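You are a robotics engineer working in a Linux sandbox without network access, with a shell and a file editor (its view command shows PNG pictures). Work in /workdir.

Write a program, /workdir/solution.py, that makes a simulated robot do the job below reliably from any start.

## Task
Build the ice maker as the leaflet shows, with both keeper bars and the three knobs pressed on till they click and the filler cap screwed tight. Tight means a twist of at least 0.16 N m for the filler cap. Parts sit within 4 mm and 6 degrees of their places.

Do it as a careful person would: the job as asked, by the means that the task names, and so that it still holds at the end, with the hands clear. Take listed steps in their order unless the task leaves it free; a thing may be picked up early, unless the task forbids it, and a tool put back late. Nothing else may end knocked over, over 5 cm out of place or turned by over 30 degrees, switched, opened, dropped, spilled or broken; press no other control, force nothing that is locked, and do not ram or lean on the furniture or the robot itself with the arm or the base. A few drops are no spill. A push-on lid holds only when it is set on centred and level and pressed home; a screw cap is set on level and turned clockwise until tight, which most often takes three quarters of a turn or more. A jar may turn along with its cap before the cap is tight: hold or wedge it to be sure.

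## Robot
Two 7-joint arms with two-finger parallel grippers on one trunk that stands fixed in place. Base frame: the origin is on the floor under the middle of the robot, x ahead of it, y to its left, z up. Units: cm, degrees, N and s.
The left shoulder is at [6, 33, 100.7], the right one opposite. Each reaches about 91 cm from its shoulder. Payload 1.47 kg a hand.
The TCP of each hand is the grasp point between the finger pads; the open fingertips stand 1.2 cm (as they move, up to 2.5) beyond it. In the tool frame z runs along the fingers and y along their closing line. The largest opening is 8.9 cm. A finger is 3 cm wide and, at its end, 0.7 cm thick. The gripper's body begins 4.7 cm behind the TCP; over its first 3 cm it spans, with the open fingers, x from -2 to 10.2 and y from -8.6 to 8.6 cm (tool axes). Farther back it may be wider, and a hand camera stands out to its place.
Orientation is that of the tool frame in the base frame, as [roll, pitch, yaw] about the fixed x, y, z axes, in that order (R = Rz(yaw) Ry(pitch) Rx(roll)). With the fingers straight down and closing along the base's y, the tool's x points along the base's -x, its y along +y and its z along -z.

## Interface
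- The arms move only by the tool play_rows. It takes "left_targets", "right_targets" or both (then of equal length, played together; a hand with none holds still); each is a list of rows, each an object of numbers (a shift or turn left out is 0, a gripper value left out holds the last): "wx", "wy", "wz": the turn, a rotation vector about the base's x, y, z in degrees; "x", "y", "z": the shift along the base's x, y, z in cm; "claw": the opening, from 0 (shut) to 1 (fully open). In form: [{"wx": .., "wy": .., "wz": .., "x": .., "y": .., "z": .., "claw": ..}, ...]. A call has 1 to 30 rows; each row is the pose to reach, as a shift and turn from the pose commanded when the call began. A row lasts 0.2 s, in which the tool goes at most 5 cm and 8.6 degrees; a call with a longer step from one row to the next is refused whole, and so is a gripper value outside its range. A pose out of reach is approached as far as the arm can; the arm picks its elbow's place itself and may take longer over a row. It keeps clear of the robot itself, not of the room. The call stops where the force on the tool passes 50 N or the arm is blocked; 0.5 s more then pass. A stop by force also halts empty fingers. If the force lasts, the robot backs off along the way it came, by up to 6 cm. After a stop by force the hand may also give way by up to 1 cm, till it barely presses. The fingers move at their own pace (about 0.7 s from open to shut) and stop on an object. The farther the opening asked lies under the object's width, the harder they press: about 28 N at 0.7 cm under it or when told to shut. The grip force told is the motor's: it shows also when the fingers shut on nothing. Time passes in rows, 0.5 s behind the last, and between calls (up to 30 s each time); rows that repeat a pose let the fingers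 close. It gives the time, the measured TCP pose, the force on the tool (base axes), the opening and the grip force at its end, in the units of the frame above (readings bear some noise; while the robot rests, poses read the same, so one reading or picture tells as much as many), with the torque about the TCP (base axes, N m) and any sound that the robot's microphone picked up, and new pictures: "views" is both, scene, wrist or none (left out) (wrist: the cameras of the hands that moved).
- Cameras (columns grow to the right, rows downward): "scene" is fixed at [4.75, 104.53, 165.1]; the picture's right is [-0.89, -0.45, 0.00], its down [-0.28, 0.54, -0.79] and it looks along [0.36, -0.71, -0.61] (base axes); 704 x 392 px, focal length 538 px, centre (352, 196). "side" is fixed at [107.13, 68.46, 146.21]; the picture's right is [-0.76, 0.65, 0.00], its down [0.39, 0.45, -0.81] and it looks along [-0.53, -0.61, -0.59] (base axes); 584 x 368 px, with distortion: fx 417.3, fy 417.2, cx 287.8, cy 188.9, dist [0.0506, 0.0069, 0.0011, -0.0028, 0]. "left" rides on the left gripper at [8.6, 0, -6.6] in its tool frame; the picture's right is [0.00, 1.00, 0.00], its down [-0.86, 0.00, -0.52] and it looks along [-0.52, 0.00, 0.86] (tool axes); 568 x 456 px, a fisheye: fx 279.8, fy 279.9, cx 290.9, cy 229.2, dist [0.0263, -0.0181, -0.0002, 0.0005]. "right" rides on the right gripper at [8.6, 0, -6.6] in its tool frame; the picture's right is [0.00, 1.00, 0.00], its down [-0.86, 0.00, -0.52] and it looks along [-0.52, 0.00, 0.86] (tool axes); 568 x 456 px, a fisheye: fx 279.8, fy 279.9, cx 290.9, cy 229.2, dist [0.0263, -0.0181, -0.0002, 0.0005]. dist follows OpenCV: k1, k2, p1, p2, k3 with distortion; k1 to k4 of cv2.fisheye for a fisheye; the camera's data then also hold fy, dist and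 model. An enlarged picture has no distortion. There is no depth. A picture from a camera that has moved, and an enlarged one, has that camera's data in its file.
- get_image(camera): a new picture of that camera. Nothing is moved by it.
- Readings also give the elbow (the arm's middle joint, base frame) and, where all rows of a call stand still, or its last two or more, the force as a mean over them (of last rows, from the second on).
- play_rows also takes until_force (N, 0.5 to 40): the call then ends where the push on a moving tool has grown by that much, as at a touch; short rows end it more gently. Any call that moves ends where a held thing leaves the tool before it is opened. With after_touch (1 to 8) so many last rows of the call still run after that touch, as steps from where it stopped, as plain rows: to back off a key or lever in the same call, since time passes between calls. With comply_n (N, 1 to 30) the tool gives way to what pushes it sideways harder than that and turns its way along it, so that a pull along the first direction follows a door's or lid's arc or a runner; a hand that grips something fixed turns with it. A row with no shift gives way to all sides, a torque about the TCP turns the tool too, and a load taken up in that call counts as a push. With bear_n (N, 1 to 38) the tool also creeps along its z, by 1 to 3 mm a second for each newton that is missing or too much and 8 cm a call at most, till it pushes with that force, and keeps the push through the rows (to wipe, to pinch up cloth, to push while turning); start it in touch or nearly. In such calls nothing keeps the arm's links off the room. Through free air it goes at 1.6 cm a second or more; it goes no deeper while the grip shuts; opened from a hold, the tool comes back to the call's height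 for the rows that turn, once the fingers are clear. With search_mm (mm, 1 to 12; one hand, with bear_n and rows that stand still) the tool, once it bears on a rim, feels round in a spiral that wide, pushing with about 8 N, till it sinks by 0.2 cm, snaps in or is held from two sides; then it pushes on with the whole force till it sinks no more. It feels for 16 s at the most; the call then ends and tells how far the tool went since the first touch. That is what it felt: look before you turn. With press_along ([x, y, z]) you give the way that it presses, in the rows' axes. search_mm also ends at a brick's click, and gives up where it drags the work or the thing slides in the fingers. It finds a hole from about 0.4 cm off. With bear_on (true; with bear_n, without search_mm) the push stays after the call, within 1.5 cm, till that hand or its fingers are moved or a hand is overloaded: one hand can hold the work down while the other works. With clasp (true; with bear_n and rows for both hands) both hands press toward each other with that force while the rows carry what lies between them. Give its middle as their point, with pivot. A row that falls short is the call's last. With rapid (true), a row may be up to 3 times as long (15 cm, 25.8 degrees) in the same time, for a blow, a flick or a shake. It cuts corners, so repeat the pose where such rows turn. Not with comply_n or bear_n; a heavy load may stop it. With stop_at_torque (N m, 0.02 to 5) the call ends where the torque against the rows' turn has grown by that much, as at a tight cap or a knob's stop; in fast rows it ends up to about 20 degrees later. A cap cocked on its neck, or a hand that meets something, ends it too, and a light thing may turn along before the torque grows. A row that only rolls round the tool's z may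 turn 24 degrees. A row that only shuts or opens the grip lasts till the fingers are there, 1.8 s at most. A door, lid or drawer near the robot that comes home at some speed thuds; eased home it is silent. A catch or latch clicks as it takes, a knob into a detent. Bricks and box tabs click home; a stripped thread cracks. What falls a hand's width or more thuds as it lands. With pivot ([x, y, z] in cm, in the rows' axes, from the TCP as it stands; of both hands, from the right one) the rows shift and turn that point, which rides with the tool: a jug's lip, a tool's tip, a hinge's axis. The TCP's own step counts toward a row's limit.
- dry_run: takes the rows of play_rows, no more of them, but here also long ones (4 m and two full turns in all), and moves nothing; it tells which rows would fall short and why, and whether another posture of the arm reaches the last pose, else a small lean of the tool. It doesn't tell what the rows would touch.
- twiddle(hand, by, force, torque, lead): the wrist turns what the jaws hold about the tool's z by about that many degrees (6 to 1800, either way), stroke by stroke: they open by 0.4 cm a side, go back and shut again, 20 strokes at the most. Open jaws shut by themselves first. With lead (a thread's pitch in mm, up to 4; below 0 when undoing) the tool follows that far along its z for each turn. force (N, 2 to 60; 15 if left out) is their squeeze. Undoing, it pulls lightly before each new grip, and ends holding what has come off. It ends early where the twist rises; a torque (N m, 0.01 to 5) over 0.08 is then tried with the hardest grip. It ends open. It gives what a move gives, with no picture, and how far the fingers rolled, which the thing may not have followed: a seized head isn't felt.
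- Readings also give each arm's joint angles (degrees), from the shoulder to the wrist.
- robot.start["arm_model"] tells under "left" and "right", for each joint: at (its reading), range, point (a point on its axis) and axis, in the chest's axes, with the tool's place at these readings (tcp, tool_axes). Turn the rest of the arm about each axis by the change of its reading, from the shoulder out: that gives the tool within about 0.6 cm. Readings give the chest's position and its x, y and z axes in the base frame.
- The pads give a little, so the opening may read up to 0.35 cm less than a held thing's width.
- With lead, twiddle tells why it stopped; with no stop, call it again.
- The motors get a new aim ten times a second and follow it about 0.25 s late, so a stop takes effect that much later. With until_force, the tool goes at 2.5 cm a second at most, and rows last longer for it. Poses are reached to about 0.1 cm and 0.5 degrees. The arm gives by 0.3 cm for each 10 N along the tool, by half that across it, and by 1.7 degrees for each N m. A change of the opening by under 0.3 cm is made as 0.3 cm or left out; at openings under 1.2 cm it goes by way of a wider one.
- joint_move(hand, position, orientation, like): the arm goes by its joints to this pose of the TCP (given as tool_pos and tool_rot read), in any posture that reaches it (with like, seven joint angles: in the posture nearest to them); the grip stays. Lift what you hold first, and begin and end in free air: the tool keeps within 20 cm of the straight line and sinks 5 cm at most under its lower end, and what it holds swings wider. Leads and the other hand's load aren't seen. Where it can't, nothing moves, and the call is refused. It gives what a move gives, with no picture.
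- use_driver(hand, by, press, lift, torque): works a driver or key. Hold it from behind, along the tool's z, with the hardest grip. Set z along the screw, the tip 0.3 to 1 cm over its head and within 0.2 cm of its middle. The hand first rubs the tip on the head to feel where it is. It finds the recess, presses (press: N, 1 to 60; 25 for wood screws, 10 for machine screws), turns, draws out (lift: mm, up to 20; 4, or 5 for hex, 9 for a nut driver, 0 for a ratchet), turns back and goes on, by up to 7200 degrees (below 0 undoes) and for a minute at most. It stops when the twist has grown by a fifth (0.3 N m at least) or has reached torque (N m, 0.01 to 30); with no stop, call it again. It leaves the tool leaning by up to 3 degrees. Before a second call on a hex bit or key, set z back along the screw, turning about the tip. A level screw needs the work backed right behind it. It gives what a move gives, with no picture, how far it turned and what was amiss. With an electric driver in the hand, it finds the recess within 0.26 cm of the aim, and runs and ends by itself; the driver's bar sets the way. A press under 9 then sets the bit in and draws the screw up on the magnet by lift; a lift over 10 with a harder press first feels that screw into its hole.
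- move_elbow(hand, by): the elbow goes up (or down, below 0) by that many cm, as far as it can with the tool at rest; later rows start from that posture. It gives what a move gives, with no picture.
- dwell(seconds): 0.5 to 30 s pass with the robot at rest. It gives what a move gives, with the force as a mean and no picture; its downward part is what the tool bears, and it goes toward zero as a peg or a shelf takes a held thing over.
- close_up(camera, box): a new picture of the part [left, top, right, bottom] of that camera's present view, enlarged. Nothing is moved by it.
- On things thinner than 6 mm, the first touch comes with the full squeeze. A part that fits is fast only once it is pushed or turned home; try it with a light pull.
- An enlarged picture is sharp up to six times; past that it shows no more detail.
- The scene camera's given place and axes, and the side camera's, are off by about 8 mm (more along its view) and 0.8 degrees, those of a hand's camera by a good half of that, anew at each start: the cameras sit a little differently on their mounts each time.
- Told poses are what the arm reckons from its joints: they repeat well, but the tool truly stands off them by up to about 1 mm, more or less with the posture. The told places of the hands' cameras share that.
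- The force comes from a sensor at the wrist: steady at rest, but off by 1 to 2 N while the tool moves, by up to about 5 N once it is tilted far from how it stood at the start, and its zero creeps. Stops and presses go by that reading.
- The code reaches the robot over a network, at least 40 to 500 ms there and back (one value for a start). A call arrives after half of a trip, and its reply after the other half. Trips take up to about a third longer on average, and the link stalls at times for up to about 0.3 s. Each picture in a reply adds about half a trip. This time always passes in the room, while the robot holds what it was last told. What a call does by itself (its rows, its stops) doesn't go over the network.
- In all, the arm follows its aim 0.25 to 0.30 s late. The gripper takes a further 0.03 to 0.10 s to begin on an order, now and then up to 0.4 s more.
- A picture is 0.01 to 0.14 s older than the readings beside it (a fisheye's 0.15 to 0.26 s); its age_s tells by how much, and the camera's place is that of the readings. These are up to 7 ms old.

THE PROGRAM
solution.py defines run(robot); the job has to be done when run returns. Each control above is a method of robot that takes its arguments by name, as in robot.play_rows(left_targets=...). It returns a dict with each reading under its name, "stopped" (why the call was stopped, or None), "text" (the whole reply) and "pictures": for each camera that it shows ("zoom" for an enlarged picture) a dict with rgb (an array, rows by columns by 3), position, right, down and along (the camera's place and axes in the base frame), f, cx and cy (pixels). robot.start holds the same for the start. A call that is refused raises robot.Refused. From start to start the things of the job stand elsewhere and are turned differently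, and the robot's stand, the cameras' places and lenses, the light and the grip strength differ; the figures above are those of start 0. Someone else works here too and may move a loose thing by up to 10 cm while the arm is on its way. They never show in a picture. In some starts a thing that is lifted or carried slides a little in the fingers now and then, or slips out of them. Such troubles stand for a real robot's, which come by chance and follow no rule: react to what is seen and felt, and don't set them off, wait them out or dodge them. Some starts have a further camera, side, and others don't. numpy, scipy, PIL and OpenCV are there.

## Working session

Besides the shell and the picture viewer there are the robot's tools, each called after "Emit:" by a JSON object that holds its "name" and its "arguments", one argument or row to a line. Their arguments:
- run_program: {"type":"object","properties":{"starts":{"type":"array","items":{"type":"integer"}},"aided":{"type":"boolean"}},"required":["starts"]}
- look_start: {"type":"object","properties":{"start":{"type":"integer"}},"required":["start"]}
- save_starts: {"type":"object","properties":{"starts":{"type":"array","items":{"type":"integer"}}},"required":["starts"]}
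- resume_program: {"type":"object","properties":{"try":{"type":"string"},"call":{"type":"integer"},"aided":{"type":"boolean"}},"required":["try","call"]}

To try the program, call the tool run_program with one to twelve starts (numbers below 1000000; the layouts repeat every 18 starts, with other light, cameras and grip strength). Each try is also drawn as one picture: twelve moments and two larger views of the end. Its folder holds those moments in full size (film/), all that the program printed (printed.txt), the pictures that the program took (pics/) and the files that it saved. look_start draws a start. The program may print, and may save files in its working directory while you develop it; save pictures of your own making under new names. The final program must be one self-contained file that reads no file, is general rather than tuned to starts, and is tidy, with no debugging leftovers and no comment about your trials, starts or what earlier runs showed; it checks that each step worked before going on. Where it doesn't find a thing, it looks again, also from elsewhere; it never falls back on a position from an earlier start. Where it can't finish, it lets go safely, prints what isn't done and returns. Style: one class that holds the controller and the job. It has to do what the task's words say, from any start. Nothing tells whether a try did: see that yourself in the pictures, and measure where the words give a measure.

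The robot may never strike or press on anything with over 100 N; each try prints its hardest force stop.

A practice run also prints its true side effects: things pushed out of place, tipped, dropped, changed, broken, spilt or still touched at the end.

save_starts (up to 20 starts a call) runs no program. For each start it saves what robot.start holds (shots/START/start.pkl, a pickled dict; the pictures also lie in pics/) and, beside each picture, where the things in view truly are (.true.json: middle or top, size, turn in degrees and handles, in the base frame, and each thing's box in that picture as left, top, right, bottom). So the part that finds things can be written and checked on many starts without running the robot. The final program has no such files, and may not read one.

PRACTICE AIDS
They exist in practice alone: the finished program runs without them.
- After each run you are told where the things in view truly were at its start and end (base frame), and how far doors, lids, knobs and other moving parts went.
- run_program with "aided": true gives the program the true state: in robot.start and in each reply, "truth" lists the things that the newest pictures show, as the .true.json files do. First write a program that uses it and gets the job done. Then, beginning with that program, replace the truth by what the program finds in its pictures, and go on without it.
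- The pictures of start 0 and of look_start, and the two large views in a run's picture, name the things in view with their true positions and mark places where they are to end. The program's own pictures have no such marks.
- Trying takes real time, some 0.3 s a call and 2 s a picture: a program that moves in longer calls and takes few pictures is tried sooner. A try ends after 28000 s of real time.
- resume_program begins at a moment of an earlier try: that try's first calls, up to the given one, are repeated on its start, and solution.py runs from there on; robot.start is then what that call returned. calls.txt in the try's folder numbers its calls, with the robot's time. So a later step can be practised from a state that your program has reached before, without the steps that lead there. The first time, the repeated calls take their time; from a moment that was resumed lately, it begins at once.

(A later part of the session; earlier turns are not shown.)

```bash
cd /workdir && awk 'length>100' solution.py; mkdir -p /tmp/o && cp old/solution_035.py /tmp/o/clean.py && cp mock.py /tmp/o/ && ln -sfn /workdir/shots /tmp/o/shots && cd /tmp/o && timeout 60 python mock.py 5 6; cd /workdir; diff old/solution_035.py solution.py | head -90
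```

```text
5 edge 41 F(69,12,-96) ok ['carry frame: frame hits cover'] 13s
914c914
<     def route(self, hand, goal, rider):
---
>     def route(self, hand, goal, rider, lag=1):
917a918
>         With a `lag` over 1 most of the turn comes late.
926c927
<         path = [spun(between(start @ rider, spun(end @ rider, -spin), share), spin * share)
---
>         path = [spun(between(start @ rider, spun(end @ rider, -spin), share), spin * share ** lag)
1450a1452,1453
>             if part is FRAME:
>                 self.frame = found.pose
1533c1536,1539
<         path = [clear(at_lift(m), Z) for m in self.route(part.hand, gate, rider)]
---
>         is_cramped = (part is KNOB and angle_between(self.tool(part.hand)[:3, 2], -Z) > 15
>                       and norm(outward(part.hand, self.tool(part.hand))) < EASY_SPAN[0] + 6)
>         lag = 4 if is_cramped else 1  # a turn with the wrist folded swings the elbow outward
>         path = [clear(at_lift(m), Z) for m in self.route(part.hand, gate, rider, lag)]
1744a1751
>         """Lifts the frame to a pose; tells whether one grip could reach both places."""
1747c1754
<             if not plan:
---
>             if not plan and self.plan_grip(FRAME, self.frame, goal):
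1748a1756,1758
>             if not plan:
>                 self.frame = levelled(self.frame, self.table)
>                 return False
1760a1771
>         return True
1766,1768c1777,1779
<             for _ in range(3):
<                 if self.plan_grip(FRAME, self.frame, goal):
<                     return self.lift_frame_to(goal)
---
>             for _ in range(4):
>                 if self.plan_grip(FRAME, self.frame, goal) and self.lift_frame_to(goal):
>                     return
1770,1772c1781
<                 if self.held or self.plan_grip(FRAME, self.frame, halfway):
<                     self.lift_frame_to(halfway)
<                 else:
---
>                 if not self.lift_frame_to(halfway):
1845c1854
<         self.move_frame(0, (self.edge + 13, -4), 5, "right")
---
>         self.move_frame(0, (self.edge + 13, -4), 7, "right")
```

Emit:
{"name": "run_program", "arguments": {
  "starts": [173,181]
}}

```text
start 173: the program ran to its end; ended at 816 s after 452 calls; force stops 0; side effects: none; picture: runs/038_start173/film.png
truly, at the start (base frame, cm): ice maker frame middle [71.3, 6.6, 80.0], turned 96.0 degrees; ice drawer middle [53.2, 25.2, 77.0], turned -91.0 degrees; ice tray middle [71.3, -14.1, 76.5], turned -88.0 degrees; ice tray middle [71.6, -22.9, 76.5], turned -88.0 degrees; ice tray middle [71.9, -31.7, 76.5], turned -88.0 degrees; ice maker cover middle [73.9, 35.0, 76.8], turned -90.0 degrees; water strainer middle [50.1, -28.6, 76.3], turned -88.0 degrees; keeper bar middle [60.0, -23.3, 75.4], turned -88.0 degrees; keeper bar middle [55.9, -23.4, 75.4], turned -88.0 degrees; twist knob middle [49.3, -11.8, 76.2], turned -88.0 degrees; twist knob middle [49.5, -17.4, 76.2], turned -88.0 degrees; twist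 knob middle [49.6, -23.0, 76.2], turned -88.0 degrees; filler cap middle [50.3, -35.0, 76.3], turned -88.0 degrees; ice maker parts board middle [63.4, -23.2, 74.5], turned -88.0 degrees; ice maker top board middle [65.0, 35.0, 74.4], turned -90.0 degrees
truly, at the end (base frame, cm): ice maker frame middle [57.8, 7.1, 80.0], turned 0.0 degrees; ice drawer middle [57.7, 6.4, 76.7], turned 0.0 degrees; ice tray middle [64.4, 6.0, 82.3], turned 0.0 degrees; ice tray middle [57.8, 6.0, 82.3], turned 0.0 degrees; ice tray middle [51.2, 6.1, 82.3], turned 0.0 degrees; ice maker cover middle [57.9, 7.0, 86.2], turned 180.0 degrees; water strainer middle [57.9, 7.0, 88.2], turned -59.0 degrees; keeper bar middle [57.8, 13.4, 83.8], turned -180.0 degrees; keeper bar middle [57.8, 0.8, 83.8], turned 180.0 degrees; twist knob middle [57.8, -1.5, 82.4], turned 0.0 degrees; twist knob middle [64.4, -1.5, 82.4], turned 0.0 degrees; twist knob middle [51.1, -1.5, 82.4], turned 0.0 degrees; filler cap middle [57.9, 7.0, 88.8], turned 131.0 degrees; ice maker parts board middle [63.4, -23.2, 74.5], turned -88.0 degrees; lemon curd jar middle [51.5, 73.5, 76.1], turned -90.0 degrees; ice maker top board middle [65.0, 35.0, 74.4], turned -90.0 degrees
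The ice maker is built.

start 181: the program ran to its end; ended at 755 s after 419 calls; force stops 0; side effects: none; picture: runs/038_start181/film.png
truly, at the start (base frame, cm): ice maker frame middle [51.2, 10.7, 80.0], turned -25.0 degrees; ice drawer middle [41.3, 43.6, 77.0], turned 98.0 degrees; ice tray middle [58.1, -9.2, 76.5], turned -90.0 degrees; ice tray middle [58.1, -18.0, 76.5], turned -90.0 degrees; ice tray middle [58.2, -26.8, 76.5], turned -90.0 degrees; ice maker cover middle [59.6, 35.6, 76.8], turned -95.0 degrees; water strainer middle [36.5, -23.0, 76.3], turned -90.0 degrees; keeper bar middle [46.6, -18.0, 75.4], turned -90.0 degrees; keeper bar middle [42.4, -18.0, 75.4], turned -90.0 degrees; twist knob middle [36.2, -6.2, 76.2], turned -90.0 degrees; twist knob middle [36.2, -11.8, 76.2], turned -90.0 degrees; twist knob middle [36.2, -17.4, 76.2], turned -90.0 degrees; filler cap middle [35.0, -29.8, 76.3], turned -170.0 degrees; ice maker parts board middle [50.0, -18.0, 74.5], turned -90.0 degrees; ice maker top board middle [50.7, 36.4, 74.4], turned -95.0 degrees; ice maker leaflet middle [83.5, 14.9, 87.3], turned -95.0 degrees
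truly, at the end (base frame, cm): ice maker frame middle [43.2, 13.2, 80.0], turned 0.0 degrees; ice drawer middle [43.2, 12.5, 76.7], turned 0.0 degrees; ice tray middle [49.7, 12.2, 82.3], turned 0.0 degrees; ice tray middle [43.2, 12.2, 82.3], turned 0.0 degrees; ice tray middle [36.6, 12.2, 82.3], turned 0.0 degrees; ice maker cover middle [43.3, 13.1, 86.2], turned -180.0 degrees; water strainer middle [43.3, 13.2, 88.2], turned -59.0 degrees; keeper bar middle [43.2, 19.5, 83.8], turned -180.0 degrees; keeper bar middle [43.2, 6.9, 83.8], turned 180.0 degrees; twist knob middle [49.8, 4.6, 82.4], turned 0.0 degrees; twist knob middle [43.2, 4.6, 82.4], turned 0.0 degrees; twist knob middle [36.6, 4.6, 82.4], turned 0.0 degrees; filler cap middle [43.3, 13.1, 88.8], turned 47.0 degrees; ice maker top board middle [50.7, 36.4, 74.4], turned -95.0 degrees; ice maker parts board middle [50.0, -18.0, 74.5], turned -90.0 degrees; pepper relish jar middle [44.7, 78.5, 76.1], turned -99.0 degrees
The ice maker is built.
```

```bash
cd /workdir; cp solution.py old/solution_038.py; for d in runs/033_* runs/035_* runs/038_*; do echo $d $(stat -c %y $d/solution.py | cut -c12-19) $(stat -c %y $d/pics/000_left.png | cut -c12-19) $(stat -c %y $d/film.png | cut -c12-19); done; uptime; ps aux --sort=-%cpu | head -4 | cut -c1-160
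```

```text
runs/033_start159 03:37:44 00:00:00 00:00:00
runs/033_start160 03:39:42 00:00:00 00:00:00
runs/033_start161 03:38:42 00:00:00 00:00:00
runs/033_start162 03:39:44 00:00:00 00:00:00
runs/033_start163 03:38:47 00:00:00 00:00:00
runs/033_start164 03:37:46 00:00:00 00:00:00
runs/033_start165 03:37:42 00:00:00 00:00:00
runs/033_start166 03:38:45 00:00:00 00:00:00
runs/033_start167 03:38:42 00:00:00 00:00:00
runs/033_start168 03:39:45 00:00:00 00:00:00
runs/033_start169 03:39:42 00:00:00 00:00:00
runs/033_start170 03:37:46 00:00:00 00:00:00
runs/035_start171 04:40:37 00:00:00 00:00:00
runs/035_start172 04:41:41 00:00:00 00:00:00
runs/035_start173 04:39:31 00:00:00 00:00:00
runs/035_start174 04:40:35 00:00:00 00:00:00
runs/035_start175 04:41:47 00:00:00 00:00:00
runs/035_start176 04:40:27 00:00:00 00:00:00
runs/035_start177 04:41:42 00:00:00 00:00:00
runs/035_start178 04:39:31 00:00:00 00:00:00
runs/035_start179 04:39:29 00:00:00 00:00:00
runs/035_start180 04:39:30 00:00:00 00:00:00
runs/035_start181 04:40:31 00:00:00 00:00:00
runs/035_start182 04:41:44 00:00:00 00:00:00
runs/038_start173 05:41:13 00:00:00 00:00:00
runs/038_start181 05:41:09 00:00:00 00:00:00
 06:06:33 up 22:38,  0 users,  load average: 0.12, 0.10, 0.21
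USER       PID %CPU %MEM    VSZ   RSS TTY      STAT START   TIME COMMAND
agent    15877  7.6  0.0   5868  3152 ?        S    06:06   0:00 bash /dev/fd/3
root      9815  0.5  0.0      0     0 ?        I    Dec25   2:39 [kdamond.0]
```

Emit:
{"name": "run_program", "arguments": {
  "starts": [183,184,185,186,187,188,189,190,191,192]
}}

```text
start 183: the program ran to its end; ended at 796 s after 443 calls; force stops 0; side effects: none; picture: runs/039_start183/film.png
truly, at the start (base frame, cm): ice maker frame middle [54.8, 4.8, 80.0], turned -1.0 degrees; ice drawer middle [47.3, 34.0, 77.0], turned -93.0 degrees; ice tray middle [63.1, -14.2, 76.5], turned -90.0 degrees; ice tray middle [63.1, -23.0, 76.5], turned -90.0 degrees; ice tray middle [63.1, -31.8, 76.5], turned -90.0 degrees; ice maker cover middle [65.2, 32.9, 76.8], turned -93.0 degrees; water strainer middle [41.5, -28.0, 76.3], turned -90.0 degrees; keeper bar middle [51.6, -23.0, 75.4], turned -90.0 degrees; keeper bar middle [47.4, -23.0, 75.4], turned -90.0 degrees; twist knob middle [41.2, -11.2, 76.2], turned -90.0 degrees; twist knob middle [41.2, -16.8, 76.2], turned -90.0 degrees; twist knob middle [41.2, -22.4, 76.2], turned -90.0 degrees; filler cap middle [41.5, -34.4, 76.3], turned -90.0 degrees; ice maker parts board middle [55.0, -23.0, 74.5], turned -90.0 degrees; ice maker top board middle [56.3, 33.5, 74.4], turned -93.0 degrees
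truly, at the end (base frame, cm): ice maker frame middle [48.1, 7.3, 80.0], turned 1.0 degrees; ice drawer middle [48.1, 6.5, 76.7], turned 1.0 degrees; ice tray middle [54.7, 6.3, 82.3], turned 1.0 degrees; ice tray middle [48.1, 6.2, 82.3], turned 1.0 degrees; ice tray middle [41.5, 6.1, 82.3], turned 1.0 degrees; ice maker cover middle [48.2, 7.2, 86.2], turned -179.0 degrees; water strainer middle [48.2, 7.3, 88.2], turned -62.0 degrees; keeper bar middle [48.2, 1.0, 83.8], turned 1.0 degrees; keeper bar middle [48.0, 13.6, 83.8], turned -179.0 degrees; twist knob middle [54.8, -1.3, 82.4], turned 1.0 degrees; twist knob middle [48.2, -1.4, 82.4], turned 1.0 degrees; twist knob middle [41.6, -1.5, 82.4], turned 1.0 degrees; filler cap middle [48.2, 7.2, 88.8], turned 128.0 degrees; ice maker parts board middle [55.0, -23.0, 74.5], turned -90.0 degrees; ice maker top board middle [56.3, 33.5, 74.4], turned -93.0 degrees; lemon curd jar middle [41.5, 73.5, 76.1], turned -90.0 degrees
keeper bar: the grip missed
The ice maker is built.

start 184: the program ran to its end; ended at 835 s after 426 calls; force stops 0; side effects: none; picture: runs/039_start184/film.png
truly, at the start (base frame, cm): ice maker frame middle [64.6, 16.2, 80.0], turned -4.0 degrees; ice drawer middle [51.4, 43.9, 77.0], turned -100.0 degrees; ice tray middle [68.1, -9.2, 76.5], turned -90.0 degrees; ice tray middle [68.1, -18.0, 76.5], turned -90.0 degrees; ice tray middle [68.1, -26.8, 76.5], turned -90.0 degrees; ice maker cover middle [69.1, 40.8, 76.8], turned -100.0 degrees; water strainer middle [46.5, -23.0, 76.3], turned -90.0 degrees; keeper bar middle [56.6, -18.0, 75.4], turned -90.0 degrees; keeper bar middle [52.8, -8.6, 75.4], turned -94.0 degrees; twist knob middle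 [46.2, -6.2, 76.2], turned -90.0 degrees; twist knob middle [46.2, -11.8, 76.2], turned -90.0 degrees; twist knob middle [46.2, -17.4, 76.2], turned -90.0 degrees; filler cap middle [46.5, -29.4, 76.3], turned -90.0 degrees; ice maker parts board middle [60.0, -18.0, 74.5], turned -90.0 degrees
truly, at the end (base frame, cm): ice maker frame middle [51.5, 16.2, 80.0], turned 1.0 degrees; ice drawer middle [51.5, 15.5, 76.7], turned 1.0 degrees; ice tray middle [58.1, 15.3, 82.3], turned 1.0 degrees; ice tray middle [51.5, 15.2, 82.3], turned 0.0 degrees; ice tray middle [44.9, 15.1, 82.3], turned 1.0 degrees; ice maker cover middle [51.6, 16.2, 86.2], turned -179.0 degrees; water strainer middle [51.6, 16.2, 88.2], turned -68.0 degrees; keeper bar middle [51.6, 9.9, 83.8], turned -180.0 degrees; keeper bar middle [51.4, 22.5, 83.8], turned -180.0 degrees; twist knob middle [58.2, 7.7, 82.4], turned 1.0 degrees; twist knob middle [51.6, 7.6, 82.4], turned 0.0 degrees; twist knob middle [45.0, 7.5, 82.4], turned 1.0 degrees; filler cap middle [51.6, 16.2, 88.8], turned 122.0 degrees; ice maker top board middle [60.3, 42.3, 74.4], turned -100.0 degrees; ice maker parts board middle [60.0, -18.0, 74.5], turned -90.0 degrees; lemon curd jar middle [46.5, 78.5, 76.1], turned -90.0 degrees
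The ice maker is built.

start 185: the program ran to its end; ended at 794 s after 435 calls; force stops 0; side effects: none; picture: runs/039_start185/film.png
truly, at the start (base frame, cm): ice maker frame middle [58.6, 8.7, 80.0], turned 85.0 degrees; ice drawer middle [46.5, 35.7, 77.0], turned -90.0 degrees; ice tray middle [63.1, -9.2, 76.5], turned -90.0 degrees; ice tray middle [63.1, -18.0, 76.5], turned -90.0 degrees; ice tray middle [63.2, -26.8, 76.5], turned -90.0 degrees; ice maker cover middle [67.5, 33.7, 76.8], turned -90.0 degrees; water strainer middle [41.5, -23.0, 76.3], turned -90.0 degrees; keeper bar middle [51.6, -18.0, 75.4], turned -90.0 degrees; keeper bar middle [48.1, -25.5, 75.4], turned -85.0 degrees; twist knob middle [41.2, -6.2, 76.2], turned -90.0 degrees; twist knob middle [41.2, -11.8, 76.2], turned -90.0 degrees; twist knob middle [41.2, -17.4, 76.2], turned -90.0 degrees; filler cap middle [41.5, -29.4, 76.3], turned -90.0 degrees; ice maker parts board middle [55.0, -18.0, 74.5], turned -90.0 degrees
truly, at the end (base frame, cm): ice maker frame middle [48.6, 13.5, 80.0], turned 2.0 degrees; ice drawer middle [48.6, 12.7, 76.7], turned 1.0 degrees; ice tray middle [55.1, 12.6, 82.3], turned 2.0 degrees; ice tray middle [48.6, 12.5, 82.3], turned 1.0 degrees; ice tray middle [42.0, 12.3, 82.3], turned 1.0 degrees; ice maker cover middle [48.7, 13.4, 86.2], turned -179.0 degrees; water strainer middle [48.7, 13.5, 88.2], turned -59.0 degrees; keeper bar middle [48.4, 19.8, 83.8], turned -178.0 degrees; keeper bar middle [48.7, 7.2, 83.8], turned -178.0 degrees; twist knob middle [55.3, 5.1, 82.4], turned 2.0 degrees; twist knob middle [48.8, 4.9, 82.4], turned 1.0 degrees; twist knob middle [42.1, 4.7, 82.4], turned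 1.0 degrees; filler cap middle [48.7, 13.4, 88.8], turned 130.0 degrees; ice maker parts board middle [55.0, -18.0, 74.5], turned -90.0 degrees; ice maker top board middle [58.6, 33.7, 74.4], turned -90.0 degrees; lemon curd jar middle [41.5, 78.5, 76.1], turned -90.0 degrees
The ice maker is built.

start 186: the program ran to its end; ended at 945 s after 434 calls; force stops 0; side effects: none; picture: runs/039_start186/film.png
truly, at the start (base frame, cm): ice maker frame middle [62.6, 9.7, 80.0], turned -18.0 degrees; ice drawer middle [53.2, 41.0, 77.0], turned -91.0 degrees; ice tray middle [67.7, -9.0, 76.5], turned -87.0 degrees; ice tray middle [68.2, -17.8, 76.5], turned -87.0 degrees; ice tray middle [68.7, -26.5, 76.5], turned -87.0 degrees; ice maker cover middle [71.1, 40.7, 76.8], turned -91.0 degrees; water strainer middle [46.9, -24.0, 76.3], turned -87.0 degrees; keeper bar middle [56.7, -18.4, 75.4], turned -87.0 degrees; keeper bar middle [52.5, -18.7, 75.4], turned -87.0 degrees; twist knob middle [45.7, -7.2, 76.2], turned -87.0 degrees; twist knob middle [46.0, -12.8, 76.2], turned -87.0 degrees; twist knob middle [46.3, -18.4, 76.2], turned -87.0 degrees; filler cap middle [47.3, -30.4, 76.3], turned -87.0 degrees; ice maker parts board middle [60.1, -18.2, 74.5], turned -87.0 degrees
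truly, at the end (base frame, cm): ice maker frame middle [53.1, 12.3, 80.0], turned 2.0 degrees; ice drawer middle [53.2, 11.5, 76.7], turned 2.0 degrees; ice tray middle [59.6, 11.5, 82.3], turned 2.0 degrees; ice tray middle [53.1, 11.2, 82.3], turned 2.0 degrees; ice tray middle [46.5, 11.0, 82.3], turned 2.0 degrees; ice maker cover middle [53.2, 12.2, 86.2], turned -178.0 degrees; water strainer middle [53.1, 12.3, 88.2], turned -51.0 degrees; keeper bar middle [52.8, 18.6, 83.8], turned -178.0 degrees; keeper bar middle [53.3, 6.0, 83.8], turned -177.0 degrees; twist knob middle [60.0, 3.9, 82.4], turned 2.0 degrees; twist knob middle [53.3, 3.7, 82.4], turned 2.0 degrees; twist knob middle [46.8, 3.4, 82.4], turned 2.0 degrees; filler cap middle [53.2, 12.2, 88.8], turned 134.0 degrees; ice maker top board middle [62.2, 40.9, 74.4], turned -91.0 degrees; ice maker parts board middle [60.1, -18.2, 74.5], turned -87.0 degrees; lemon curd jar middle [46.5, 78.5, 76.1], turned -90.0 degrees
tray: the grip missed
The ice maker is built.

start 187: the program ran to its end; ended at 830 s after 446 calls; force stops 0; side effects: none; picture: runs/039_start187/film.png
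truly, at the start (base frame, cm): ice maker frame middle [71.9, 2.6, 80.0], turned -37.0 degrees; ice drawer middle [55.1, 29.8, 77.0], turned -87.0 degrees; ice tray middle [71.8, -18.9, 76.5], turned -86.0 degrees; ice tray middle [72.4, -27.6, 76.5], turned -86.0 degrees; ice tray middle [73.0, -36.4, 76.5], turned -86.0 degrees; ice maker cover middle [73.0, 30.7, 76.8], turned -87.0 degrees; water strainer middle [51.1, -34.0, 76.3], turned -86.0 degrees; keeper bar middle [60.9, -28.4, 75.4], turned -86.0 degrees; keeper bar middle [56.7, -28.6, 75.4], turned -86.0 degrees; twist knob middle [49.8, -17.3, 76.2], turned -86.0 degrees; twist knob middle [50.1, -22.8, 76.2], turned -86.0 degrees; twist knob middle [50.5, -28.4, 76.2], turned -86.0 degrees; filler cap middle [47.4, -40.4, 76.1], turned 14.0 degrees; ice maker parts board middle [64.3, -28.2, 74.5], turned -86.0 degrees
truly, at the end (base frame, cm): ice maker frame middle [58.5, 2.0, 80.0], turned 0.0 degrees; ice drawer middle [58.4, 1.2, 76.7], turned 0.0 degrees; ice tray middle [65.0, 0.9, 82.3], turned 0.0 degrees; ice tray middle [58.5, 0.9, 82.3], turned 0.0 degrees; ice tray middle [51.9, 0.9, 82.3], turned 0.0 degrees; ice maker cover middle [58.6, 1.9, 86.2], turned 180.0 degrees; water strainer middle [58.6, 2.0, 88.2], turned -57.0 degrees; keeper bar middle [58.5, 8.3, 83.8], turned -180.0 degrees; keeper bar middle [58.5, -4.3, 83.8], turned 180.0 degrees; twist knob middle [65.0, -6.7, 82.4], turned 0.0 degrees; twist knob middle [58.4, -6.7, 82.4], turned 0.0 degrees; twist knob middle [51.8, -6.7, 82.4], turned 0.0 degrees; filler cap middle [58.6, 1.9, 88.8], turned -126.0 degrees; lemon curd jar middle [51.5, 68.5, 76.1], turned -90.0 degrees; ice maker parts board middle [64.3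, -28.2, 74.5], turned -86.0 degrees; pepper relish jar middle [59.7, 68.5, 76.1], turned -99.0 degrees
tray: the grip missed
The ice maker is built.

start 188: the program ran to its end; ended at 835 s after 446 calls; force stops 0; side effects: none; picture: runs/039_start188/film.png
truly, at the start (base frame, cm): ice maker frame middle [60.6, 9.5, 80.0], turned 94.0 degrees; ice drawer middle [52.9, 41.2, 77.0], turned 175.0 degrees; ice tray middle [68.1, -9.2, 76.5], turned -90.0 degrees; ice tray middle [68.1, -18.0, 76.5], turned -90.0 degrees; ice tray middle [68.2, -26.8, 76.5], turned -90.0 degrees; ice maker cover middle [71.6, 38.4, 76.8], turned -95.0 degrees; water strainer middle [46.5, -23.0, 76.3], turned -90.0 degrees; keeper bar middle [56.6, -18.0, 75.4], turned -90.0 degrees; keeper bar middle [52.4, -18.0, 75.4], turned -90.0 degrees; twist knob middle [46.2, -6.2, 76.2], turned -90.0 degrees; twist knob middle [46.2, -11.8, 76.2], turned -90.0 degrees; twist knob middle [46.2, -17.4, 76.2], turned -90.0 degrees; filler cap middle [46.5, -29.4, 76.3], turned -90.0 degrees; ice maker parts board middle [60.0, -18.0, 74.5], turned -90.0 degrees
truly, at the end (base frame, cm): ice maker frame middle [52.6, 12.2, 80.0], turned 1.0 degrees; ice drawer middle [52.7, 11.3, 76.7], turned 1.0 degrees; ice tray middle [59.2, 11.2, 82.3], turned 1.0 degrees; ice tray middle [52.7, 11.1, 82.3], turned 1.0 degrees; ice tray middle [46.0, 11.0, 82.3], turned 1.0 degrees; ice maker cover middle [52.7, 12.1, 86.2], turned -179.0 degrees; water strainer middle [52.8, 12.0, 88.2], turned -59.0 degrees; keeper bar middle [52.5, 18.5, 83.8], turned -179.0 degrees; keeper bar middle [52.7, 5.9, 83.8], turned -179.0 degrees; twist knob middle [59.3, 3.6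, 82.4], turned 1.0 degrees; twist knob middle [46.1, 3.4, 82.4], turned 1.0 degrees; twist knob middle [52.8, 3.5, 82.4], turned 1.0 degrees; filler cap middle [52.7, 12.1, 88.8], turned 129.0 degrees; ice maker parts board middle [60.0, -18.0, 74.5], turned -90.0 degrees; ice maker top board middle [62.7, 39.2, 74.4], turned -95.0 degrees; lemon curd jar middle [46.5, 78.5, 76.1], turned -90.0 degrees
knob: the grip missed
The ice maker is built.

start 189: the program ran to its end; ended at 888 s after 494 calls; force stops 0; side effects: none; picture: runs/039_start189/film.png
truly, at the start (base frame, cm): ice maker frame middle [68.5, 12.5, 80.0], turned -48.0 degrees; ice drawer middle [56.5, 43.0, 77.0], turned 80.0 degrees; ice tray middle [72.2, -8.9, 76.5], turned -90.0 degrees; ice tray middle [72.3, -17.7, 76.5], turned -90.0 degrees; ice tray middle [72.3, -26.5, 76.5], turned -90.0 degrees; ice maker cover middle [76.1, 40.7, 76.8], turned -93.0 degrees; water strainer middle [50.7, -22.8, 76.3], turned -90.0 degrees; keeper bar middle [60.7, -17.7, 75.4], turned -90.0 degrees; keeper bar middle [56.5, -17.8, 75.4], turned -90.0 degrees; twist knob middle [50.2, -6.0, 76.2], turned -90.0 degrees; twist knob middle [50.3, -11.6, 76.2], turned -90.0 degrees; twist knob middle [50.3, -17.2, 76.2], turned -90.0 degrees; filler cap middle [50.7, -29.2, 76.3], turned -90.0 degrees; ice maker parts board middle [64.1, -17.7, 74.5], turned -90.0 degrees
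truly, at the end (base frame, cm): ice maker frame middle [57.0, 10.5, 80.0], turned 1.0 degrees; ice drawer middle [56.9, 9.7, 76.7], turned 1.0 degrees; ice tray middle [63.6, 9.5, 82.3], turned 1.0 degrees; ice tray middle [57.0, 9.4, 82.3], turned 1.0 degrees; ice tray middle [50.4, 9.3, 82.3], turned 1.0 degrees; ice maker cover middle [57.1, 10.4, 86.2], turned -179.0 degrees; water strainer middle [57.1, 10.4, 88.2], turned -60.0 degrees; keeper bar middle [56.9, 16.8, 83.8], turned -179.0 degrees; keeper bar middle [57.1, 4.2, 83.8], turned -179.0 degrees; twist knob middle [50.5, 1.7, 82.4], turned 1.0 degrees; twist knob middle [63.7, 1.9, 82.4], turned 1.0 degrees; twist knob middle [57.1, 1.8, 82.4], turned 1.0 degrees; filler cap middle [57.1, 10.4, 88.8], turned 130.0 degrees; ice maker parts board middle [64.1, -17.7, 74.5], turned -90.0 degrees; ice maker top board middle [67.3, 41.2, 74.4], turned -93.0 degrees; lemon curd jar middle [51.5, 78.5, 76.1], turned -90.0 degrees
The ice maker is built.

start 190: the program ran to its end; ended at 1066 s after 474 calls; force stops 0; side effects: none; picture: runs/039_start190/film.png
truly, at the start (base frame, cm): ice maker frame middle [66.9, 12.3, 80.0], turned -85.0 degrees; ice drawer middle [54.0, 41.9, 77.0], turned 83.0 degrees; ice tray middle [71.4, -9.0, 76.5], turned -87.0 degrees; ice tray middle [71.9, -17.8, 76.5], turned -87.0 degrees; ice tray middle [72.4, -26.5, 76.5], turned -87.0 degrees; ice maker cover middle [74.8, 37.3, 76.8], turned -89.0 degrees; water strainer middle [50.6, -23.9, 76.3], turned -87.0 degrees; keeper bar middle [60.4, -18.4, 75.4], turned -87.0 degrees; keeper bar middle [56.2, -18.6, 75.4], turned -87.0 degrees; twist knob middle [49.4, -7.2, 76.2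], turned -87.0 degrees; twist knob middle [49.7, -12.8, 76.2], turned -87.0 degrees; twist knob middle [50.0, -18.4, 76.2], turned -87.0 degrees; filler cap middle [50.9, -30.3, 76.3], turned -87.0 degrees; ice maker parts board middle [63.8, -18.2, 74.5], turned -87.0 degrees
truly, at the end (base frame, cm): ice maker frame middle [56.2, 11.7, 80.0], turned 2.0 degrees; ice drawer middle [56.1, 10.9, 76.7], turned 1.0 degrees; ice tray middle [62.8, 10.8, 82.3], turned 2.0 degrees; ice tray middle [56.2, 10.6, 82.3], turned 2.0 degrees; ice tray middle [49.6, 10.4, 82.3], turned 1.0 degrees; ice maker cover middle [56.3, 11.6, 86.2], turned -178.0 degrees; water strainer middle [56.3, 11.7, 88.2], turned -28.0 degrees; keeper bar middle [56.0, 18.0, 83.8], turned -178.0 degrees; keeper bar middle [56.4, 5.4, 83.8], turned -178.0 degrees; twist knob middle [63.0, 3.2, 82.4], turned 2.0 degrees; twist knob middle [56.4, 3.1, 82.4], turned 2.0 degrees; twist knob middle [49.8, 2.9, 82.4], turned 1.0 degrees; filler cap middle [56.3, 11.6, 88.8], turned 134.0 degrees; ice maker parts board middle [63.8, -18.2, 74.5], turned -87.0 degrees; ice maker top board middle [65.8, 40.2, 74.4], turned -100.0 degrees; lemon curd jar middle [51.5, 78.5, 76.1], turned -90.0 degrees
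strainer: the grip missed
The ice maker is built.

start 191: the program ran to its end; ended at 913 s after 425 calls; force stops 0; side effects: none; picture: runs/039_start191/film.png
truly, at the start (base frame, cm): ice maker frame middle [71.3, 6.6, 80.0], turned 96.0 degrees; ice drawer middle [53.2, 25.2, 77.0], turned -91.0 degrees; ice tray middle [71.3, -14.1, 76.5], turned -88.0 degrees; ice tray middle [71.6, -22.9, 76.5], turned -88.0 degrees; ice tray middle [71.8, -31.7, 76.5], turned -88.0 degrees; ice maker cover middle [73.9, 35.0, 76.8], turned -90.0 degrees; water strainer middle [50.1, -28.6, 76.3], turned -88.0 degrees; keeper bar middle [60.0, -23.3, 75.4], turned -88.0 degrees; keeper bar middle [55.8, -23.4, 75.4], turned -88.0 degrees; twist knob middle [49.3, -11.8, 76.2], turned -88.0 degrees; twist knob middle [49.5, -17.4, 76.2], turned -88.0 degrees; twist knob middle [49.6, -23.0, 76.2], turned -88.0 degrees; filler cap middle [50.3, -35.0, 76.3], turned -88.0 degrees; ice maker parts board middle [63.4, -23.2, 74.5], turned -88.0 degrees
truly, at the end (base frame, cm): ice maker frame middle [58.5, 7.1, 80.0], turned 0.0 degrees; ice drawer middle [58.4, 6.3, 76.7], turned 0.0 degrees; ice tray middle [65.0, 6.0, 82.3], turned 0.0 degrees; ice tray middle [58.5, 6.0, 82.3], turned 0.0 degrees; ice tray middle [51.9, 5.9, 82.3], turned 0.0 degrees; ice maker cover middle [58.6, 7.0, 86.2], turned -180.0 degrees; water strainer middle [58.6, 7.0, 88.2], turned -58.0 degrees; keeper bar middle [58.4, 13.4, 83.8], turned -179.0 degrees; keeper bar middle [58.5, 0.8, 83.8], turned -180.0 degrees; twist knob middle [58.5, -1.6, 82.4], turned 0.0 degrees; twist knob middle [65.1, -1.6, 82.4], turned 0.0 degrees; twist knob middle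 [51.9, -1.6, 82.4], turned 0.0 degrees; filler cap middle [58.6, 7.0, 88.8], turned 131.0 degrees; ice maker parts board middle [63.4, -23.2, 74.5], turned -88.0 degrees; lemon curd jar middle [51.5, 73.5, 76.1], turned -90.0 degrees; ice maker top board middle [65.0, 35.0, 74.4], turned -90.0 degrees
The ice maker is built.

start 192: the program ran to its end; ended at 824 s after 419 calls; force stops 0; side effects: none; picture: runs/039_start192/film.png
truly, at the start (base frame, cm): ice maker frame middle [49.9, 5.8, 80.0], turned 38.0 degrees; ice drawer middle [37.4, 35.2, 77.0], turned 96.0 degrees; ice tray middle [58.1, -19.2, 76.5], turned -90.0 degrees; ice tray middle [58.1, -28.0, 76.5], turned -90.0 degrees; ice tray middle [58.1, -36.8, 76.5], turned -90.0 degrees; ice maker cover middle [58.6, 29.7, 76.8], turned -5.0 degrees; water strainer middle [36.5, -33.0, 76.3], turned -90.0 degrees; keeper bar middle [46.6, -28.0, 75.4], turned -90.0 degrees; keeper bar middle [41.8, -17.8, 75.4], turned 95.0 degrees; twist knob middle [36.2, -16.2, 76.2], turned -90.0 degrees; twist knob middle [36.2, -21.8, 76.2], turned -90.0 degrees; twist knob middle [36.2, -27.4, 76.2], turned -90.0 degrees; filler cap middle [36.5, -39.4, 76.3], turned -90.0 degrees; ice maker parts board middle [50.0, -28.0, 74.5], turned -90.0 degrees
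truly, at the end (base frame, cm): ice maker frame middle [43.0, 8.1, 80.0], turned 0.0 degrees; ice drawer middle [43.0, 7.4, 76.7], turned 0.0 degrees; ice tray middle [49.5, 7.1, 82.3], turned 0.0 degrees; ice tray middle [42.9, 7.1, 82.3], turned 0.0 degrees; ice tray middle [36.3, 7.1, 82.3], turned 0.0 degrees; ice maker cover middle [43.0, 8.0, 86.2], turned 180.0 degrees; water strainer middle [43.0, 8.1, 88.2], turned -61.0 degrees; keeper bar middle [42.9, 1.8, 83.8], turned 180.0 degrees; keeper bar middle [43.0, 14.4, 83.8], turned 0.0 degrees; twist knob middle [49.5, -0.5, 82.4], turned 0.0 degrees; twist knob middle [42.9, -0.5, 82.4], turned 0.0 degrees; twist knob middle [36.3, -0.5, 82.4], turned 0.0 degrees; filler cap middle [43.0, 8.0, 88.8], turned 158.0 degrees; ice maker parts board middle [50.0, -28.0, 74.5], turned -90.0 degrees; ice maker top board middle [49.1, 34.4, 74.4], turned -93.0 degrees; pepper relish jar middle [44.7, 68.5, 76.1], turned -99.0 degrees
The ice maker is built.
```

```bash
cd /workdir; cmp solution.py runs/039_start192/solution.py && echo same; grep -n -i -E "dbg|debug|truth|imwrite|open\(|pickle" solution.py; python -c "
import cv2,numpy as np
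ims=[cv2.resize(cv2.imread(f'runs/039_start{s}/film.png')[600:,:],(900,281)) for s in range(183,193)]
cv2.imwrite('ends.png',np.vstack([np.hstack(ims[k:k+2]) for k in range(0,10,2)]))"
```

```text
same
```

View /workdir/ends.png

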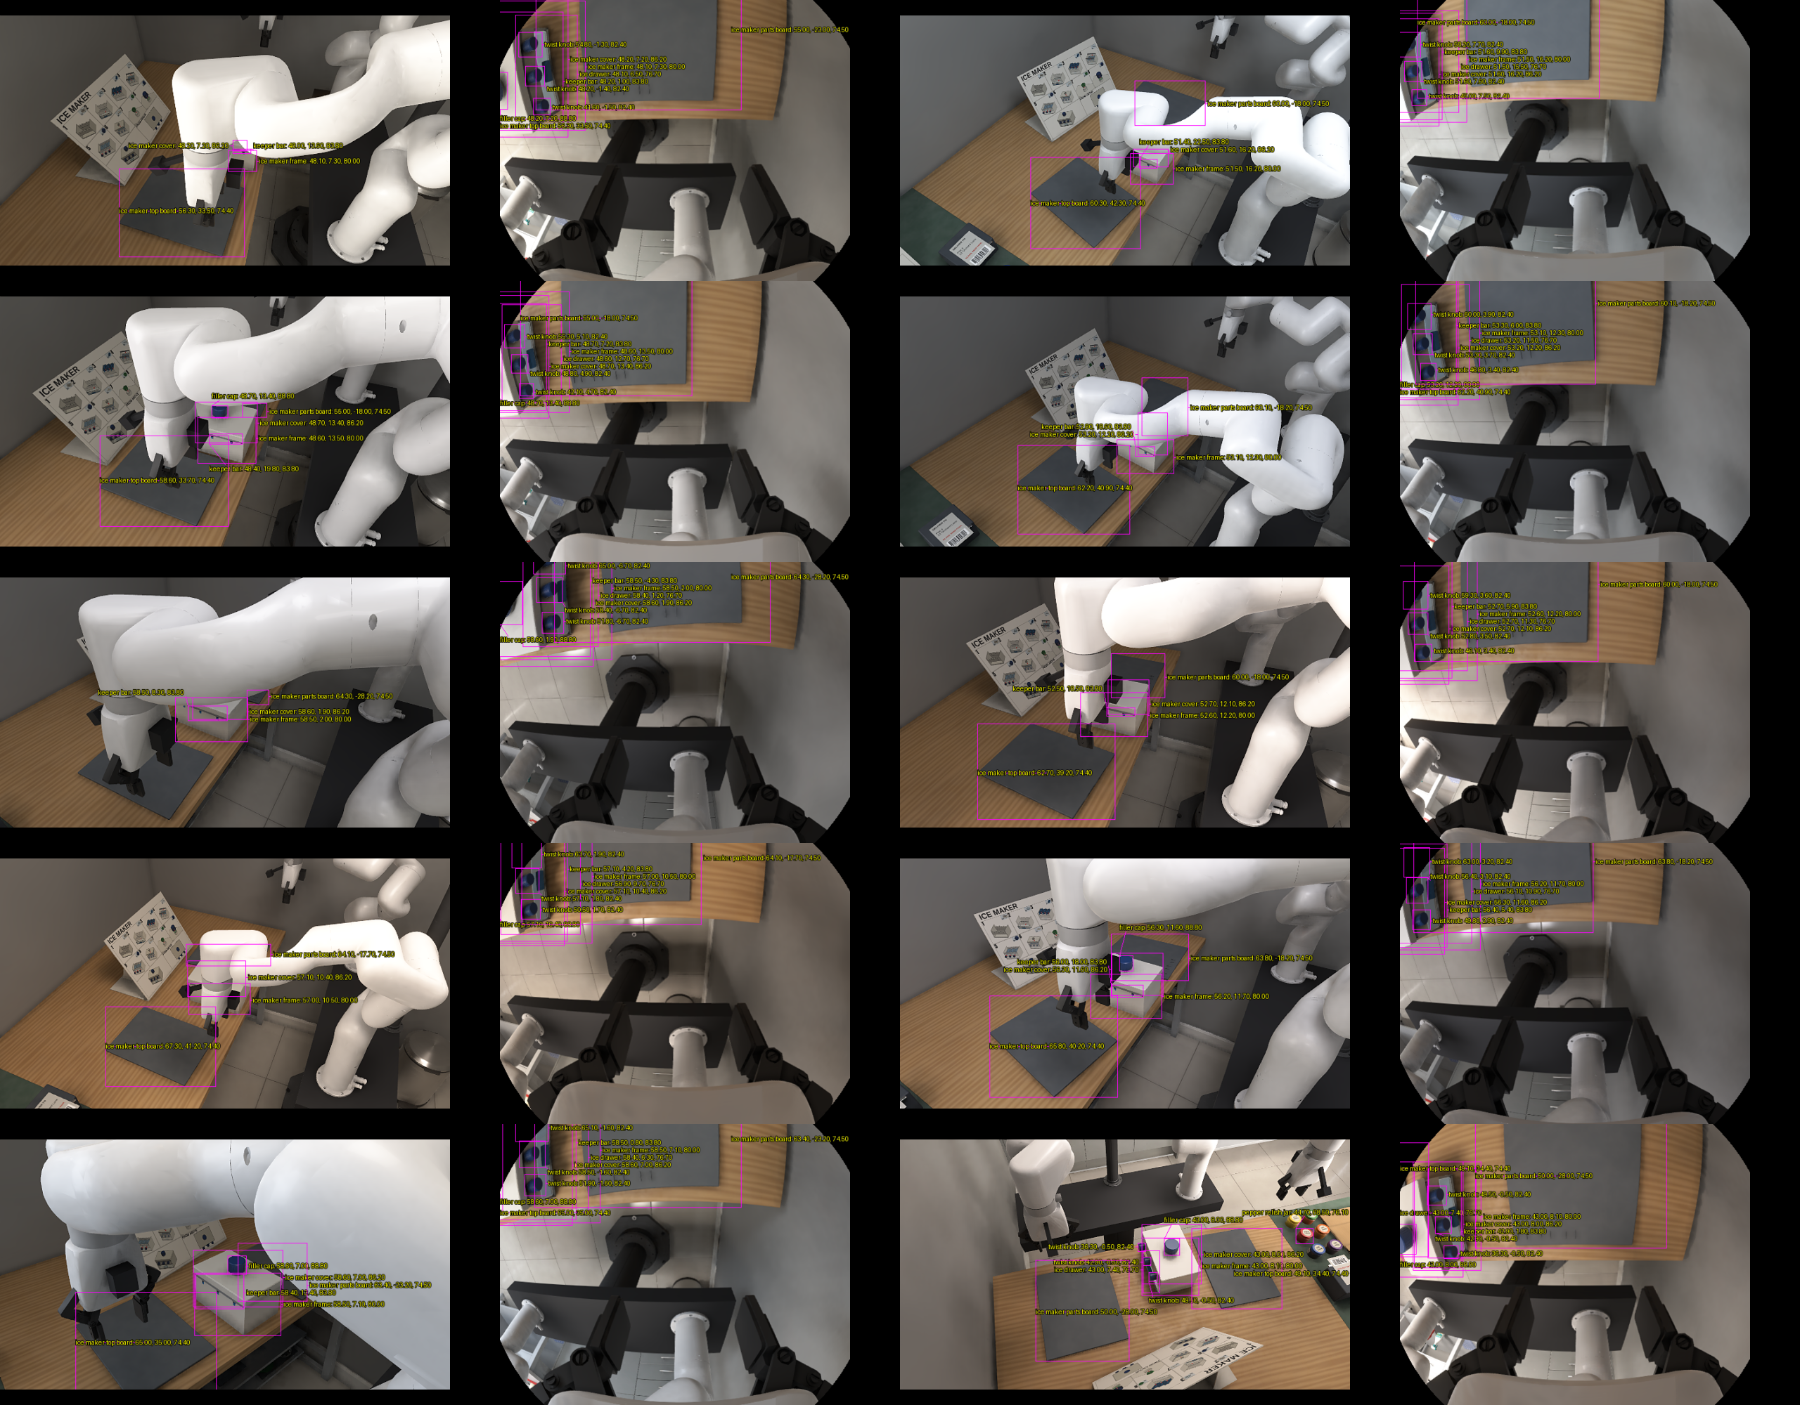

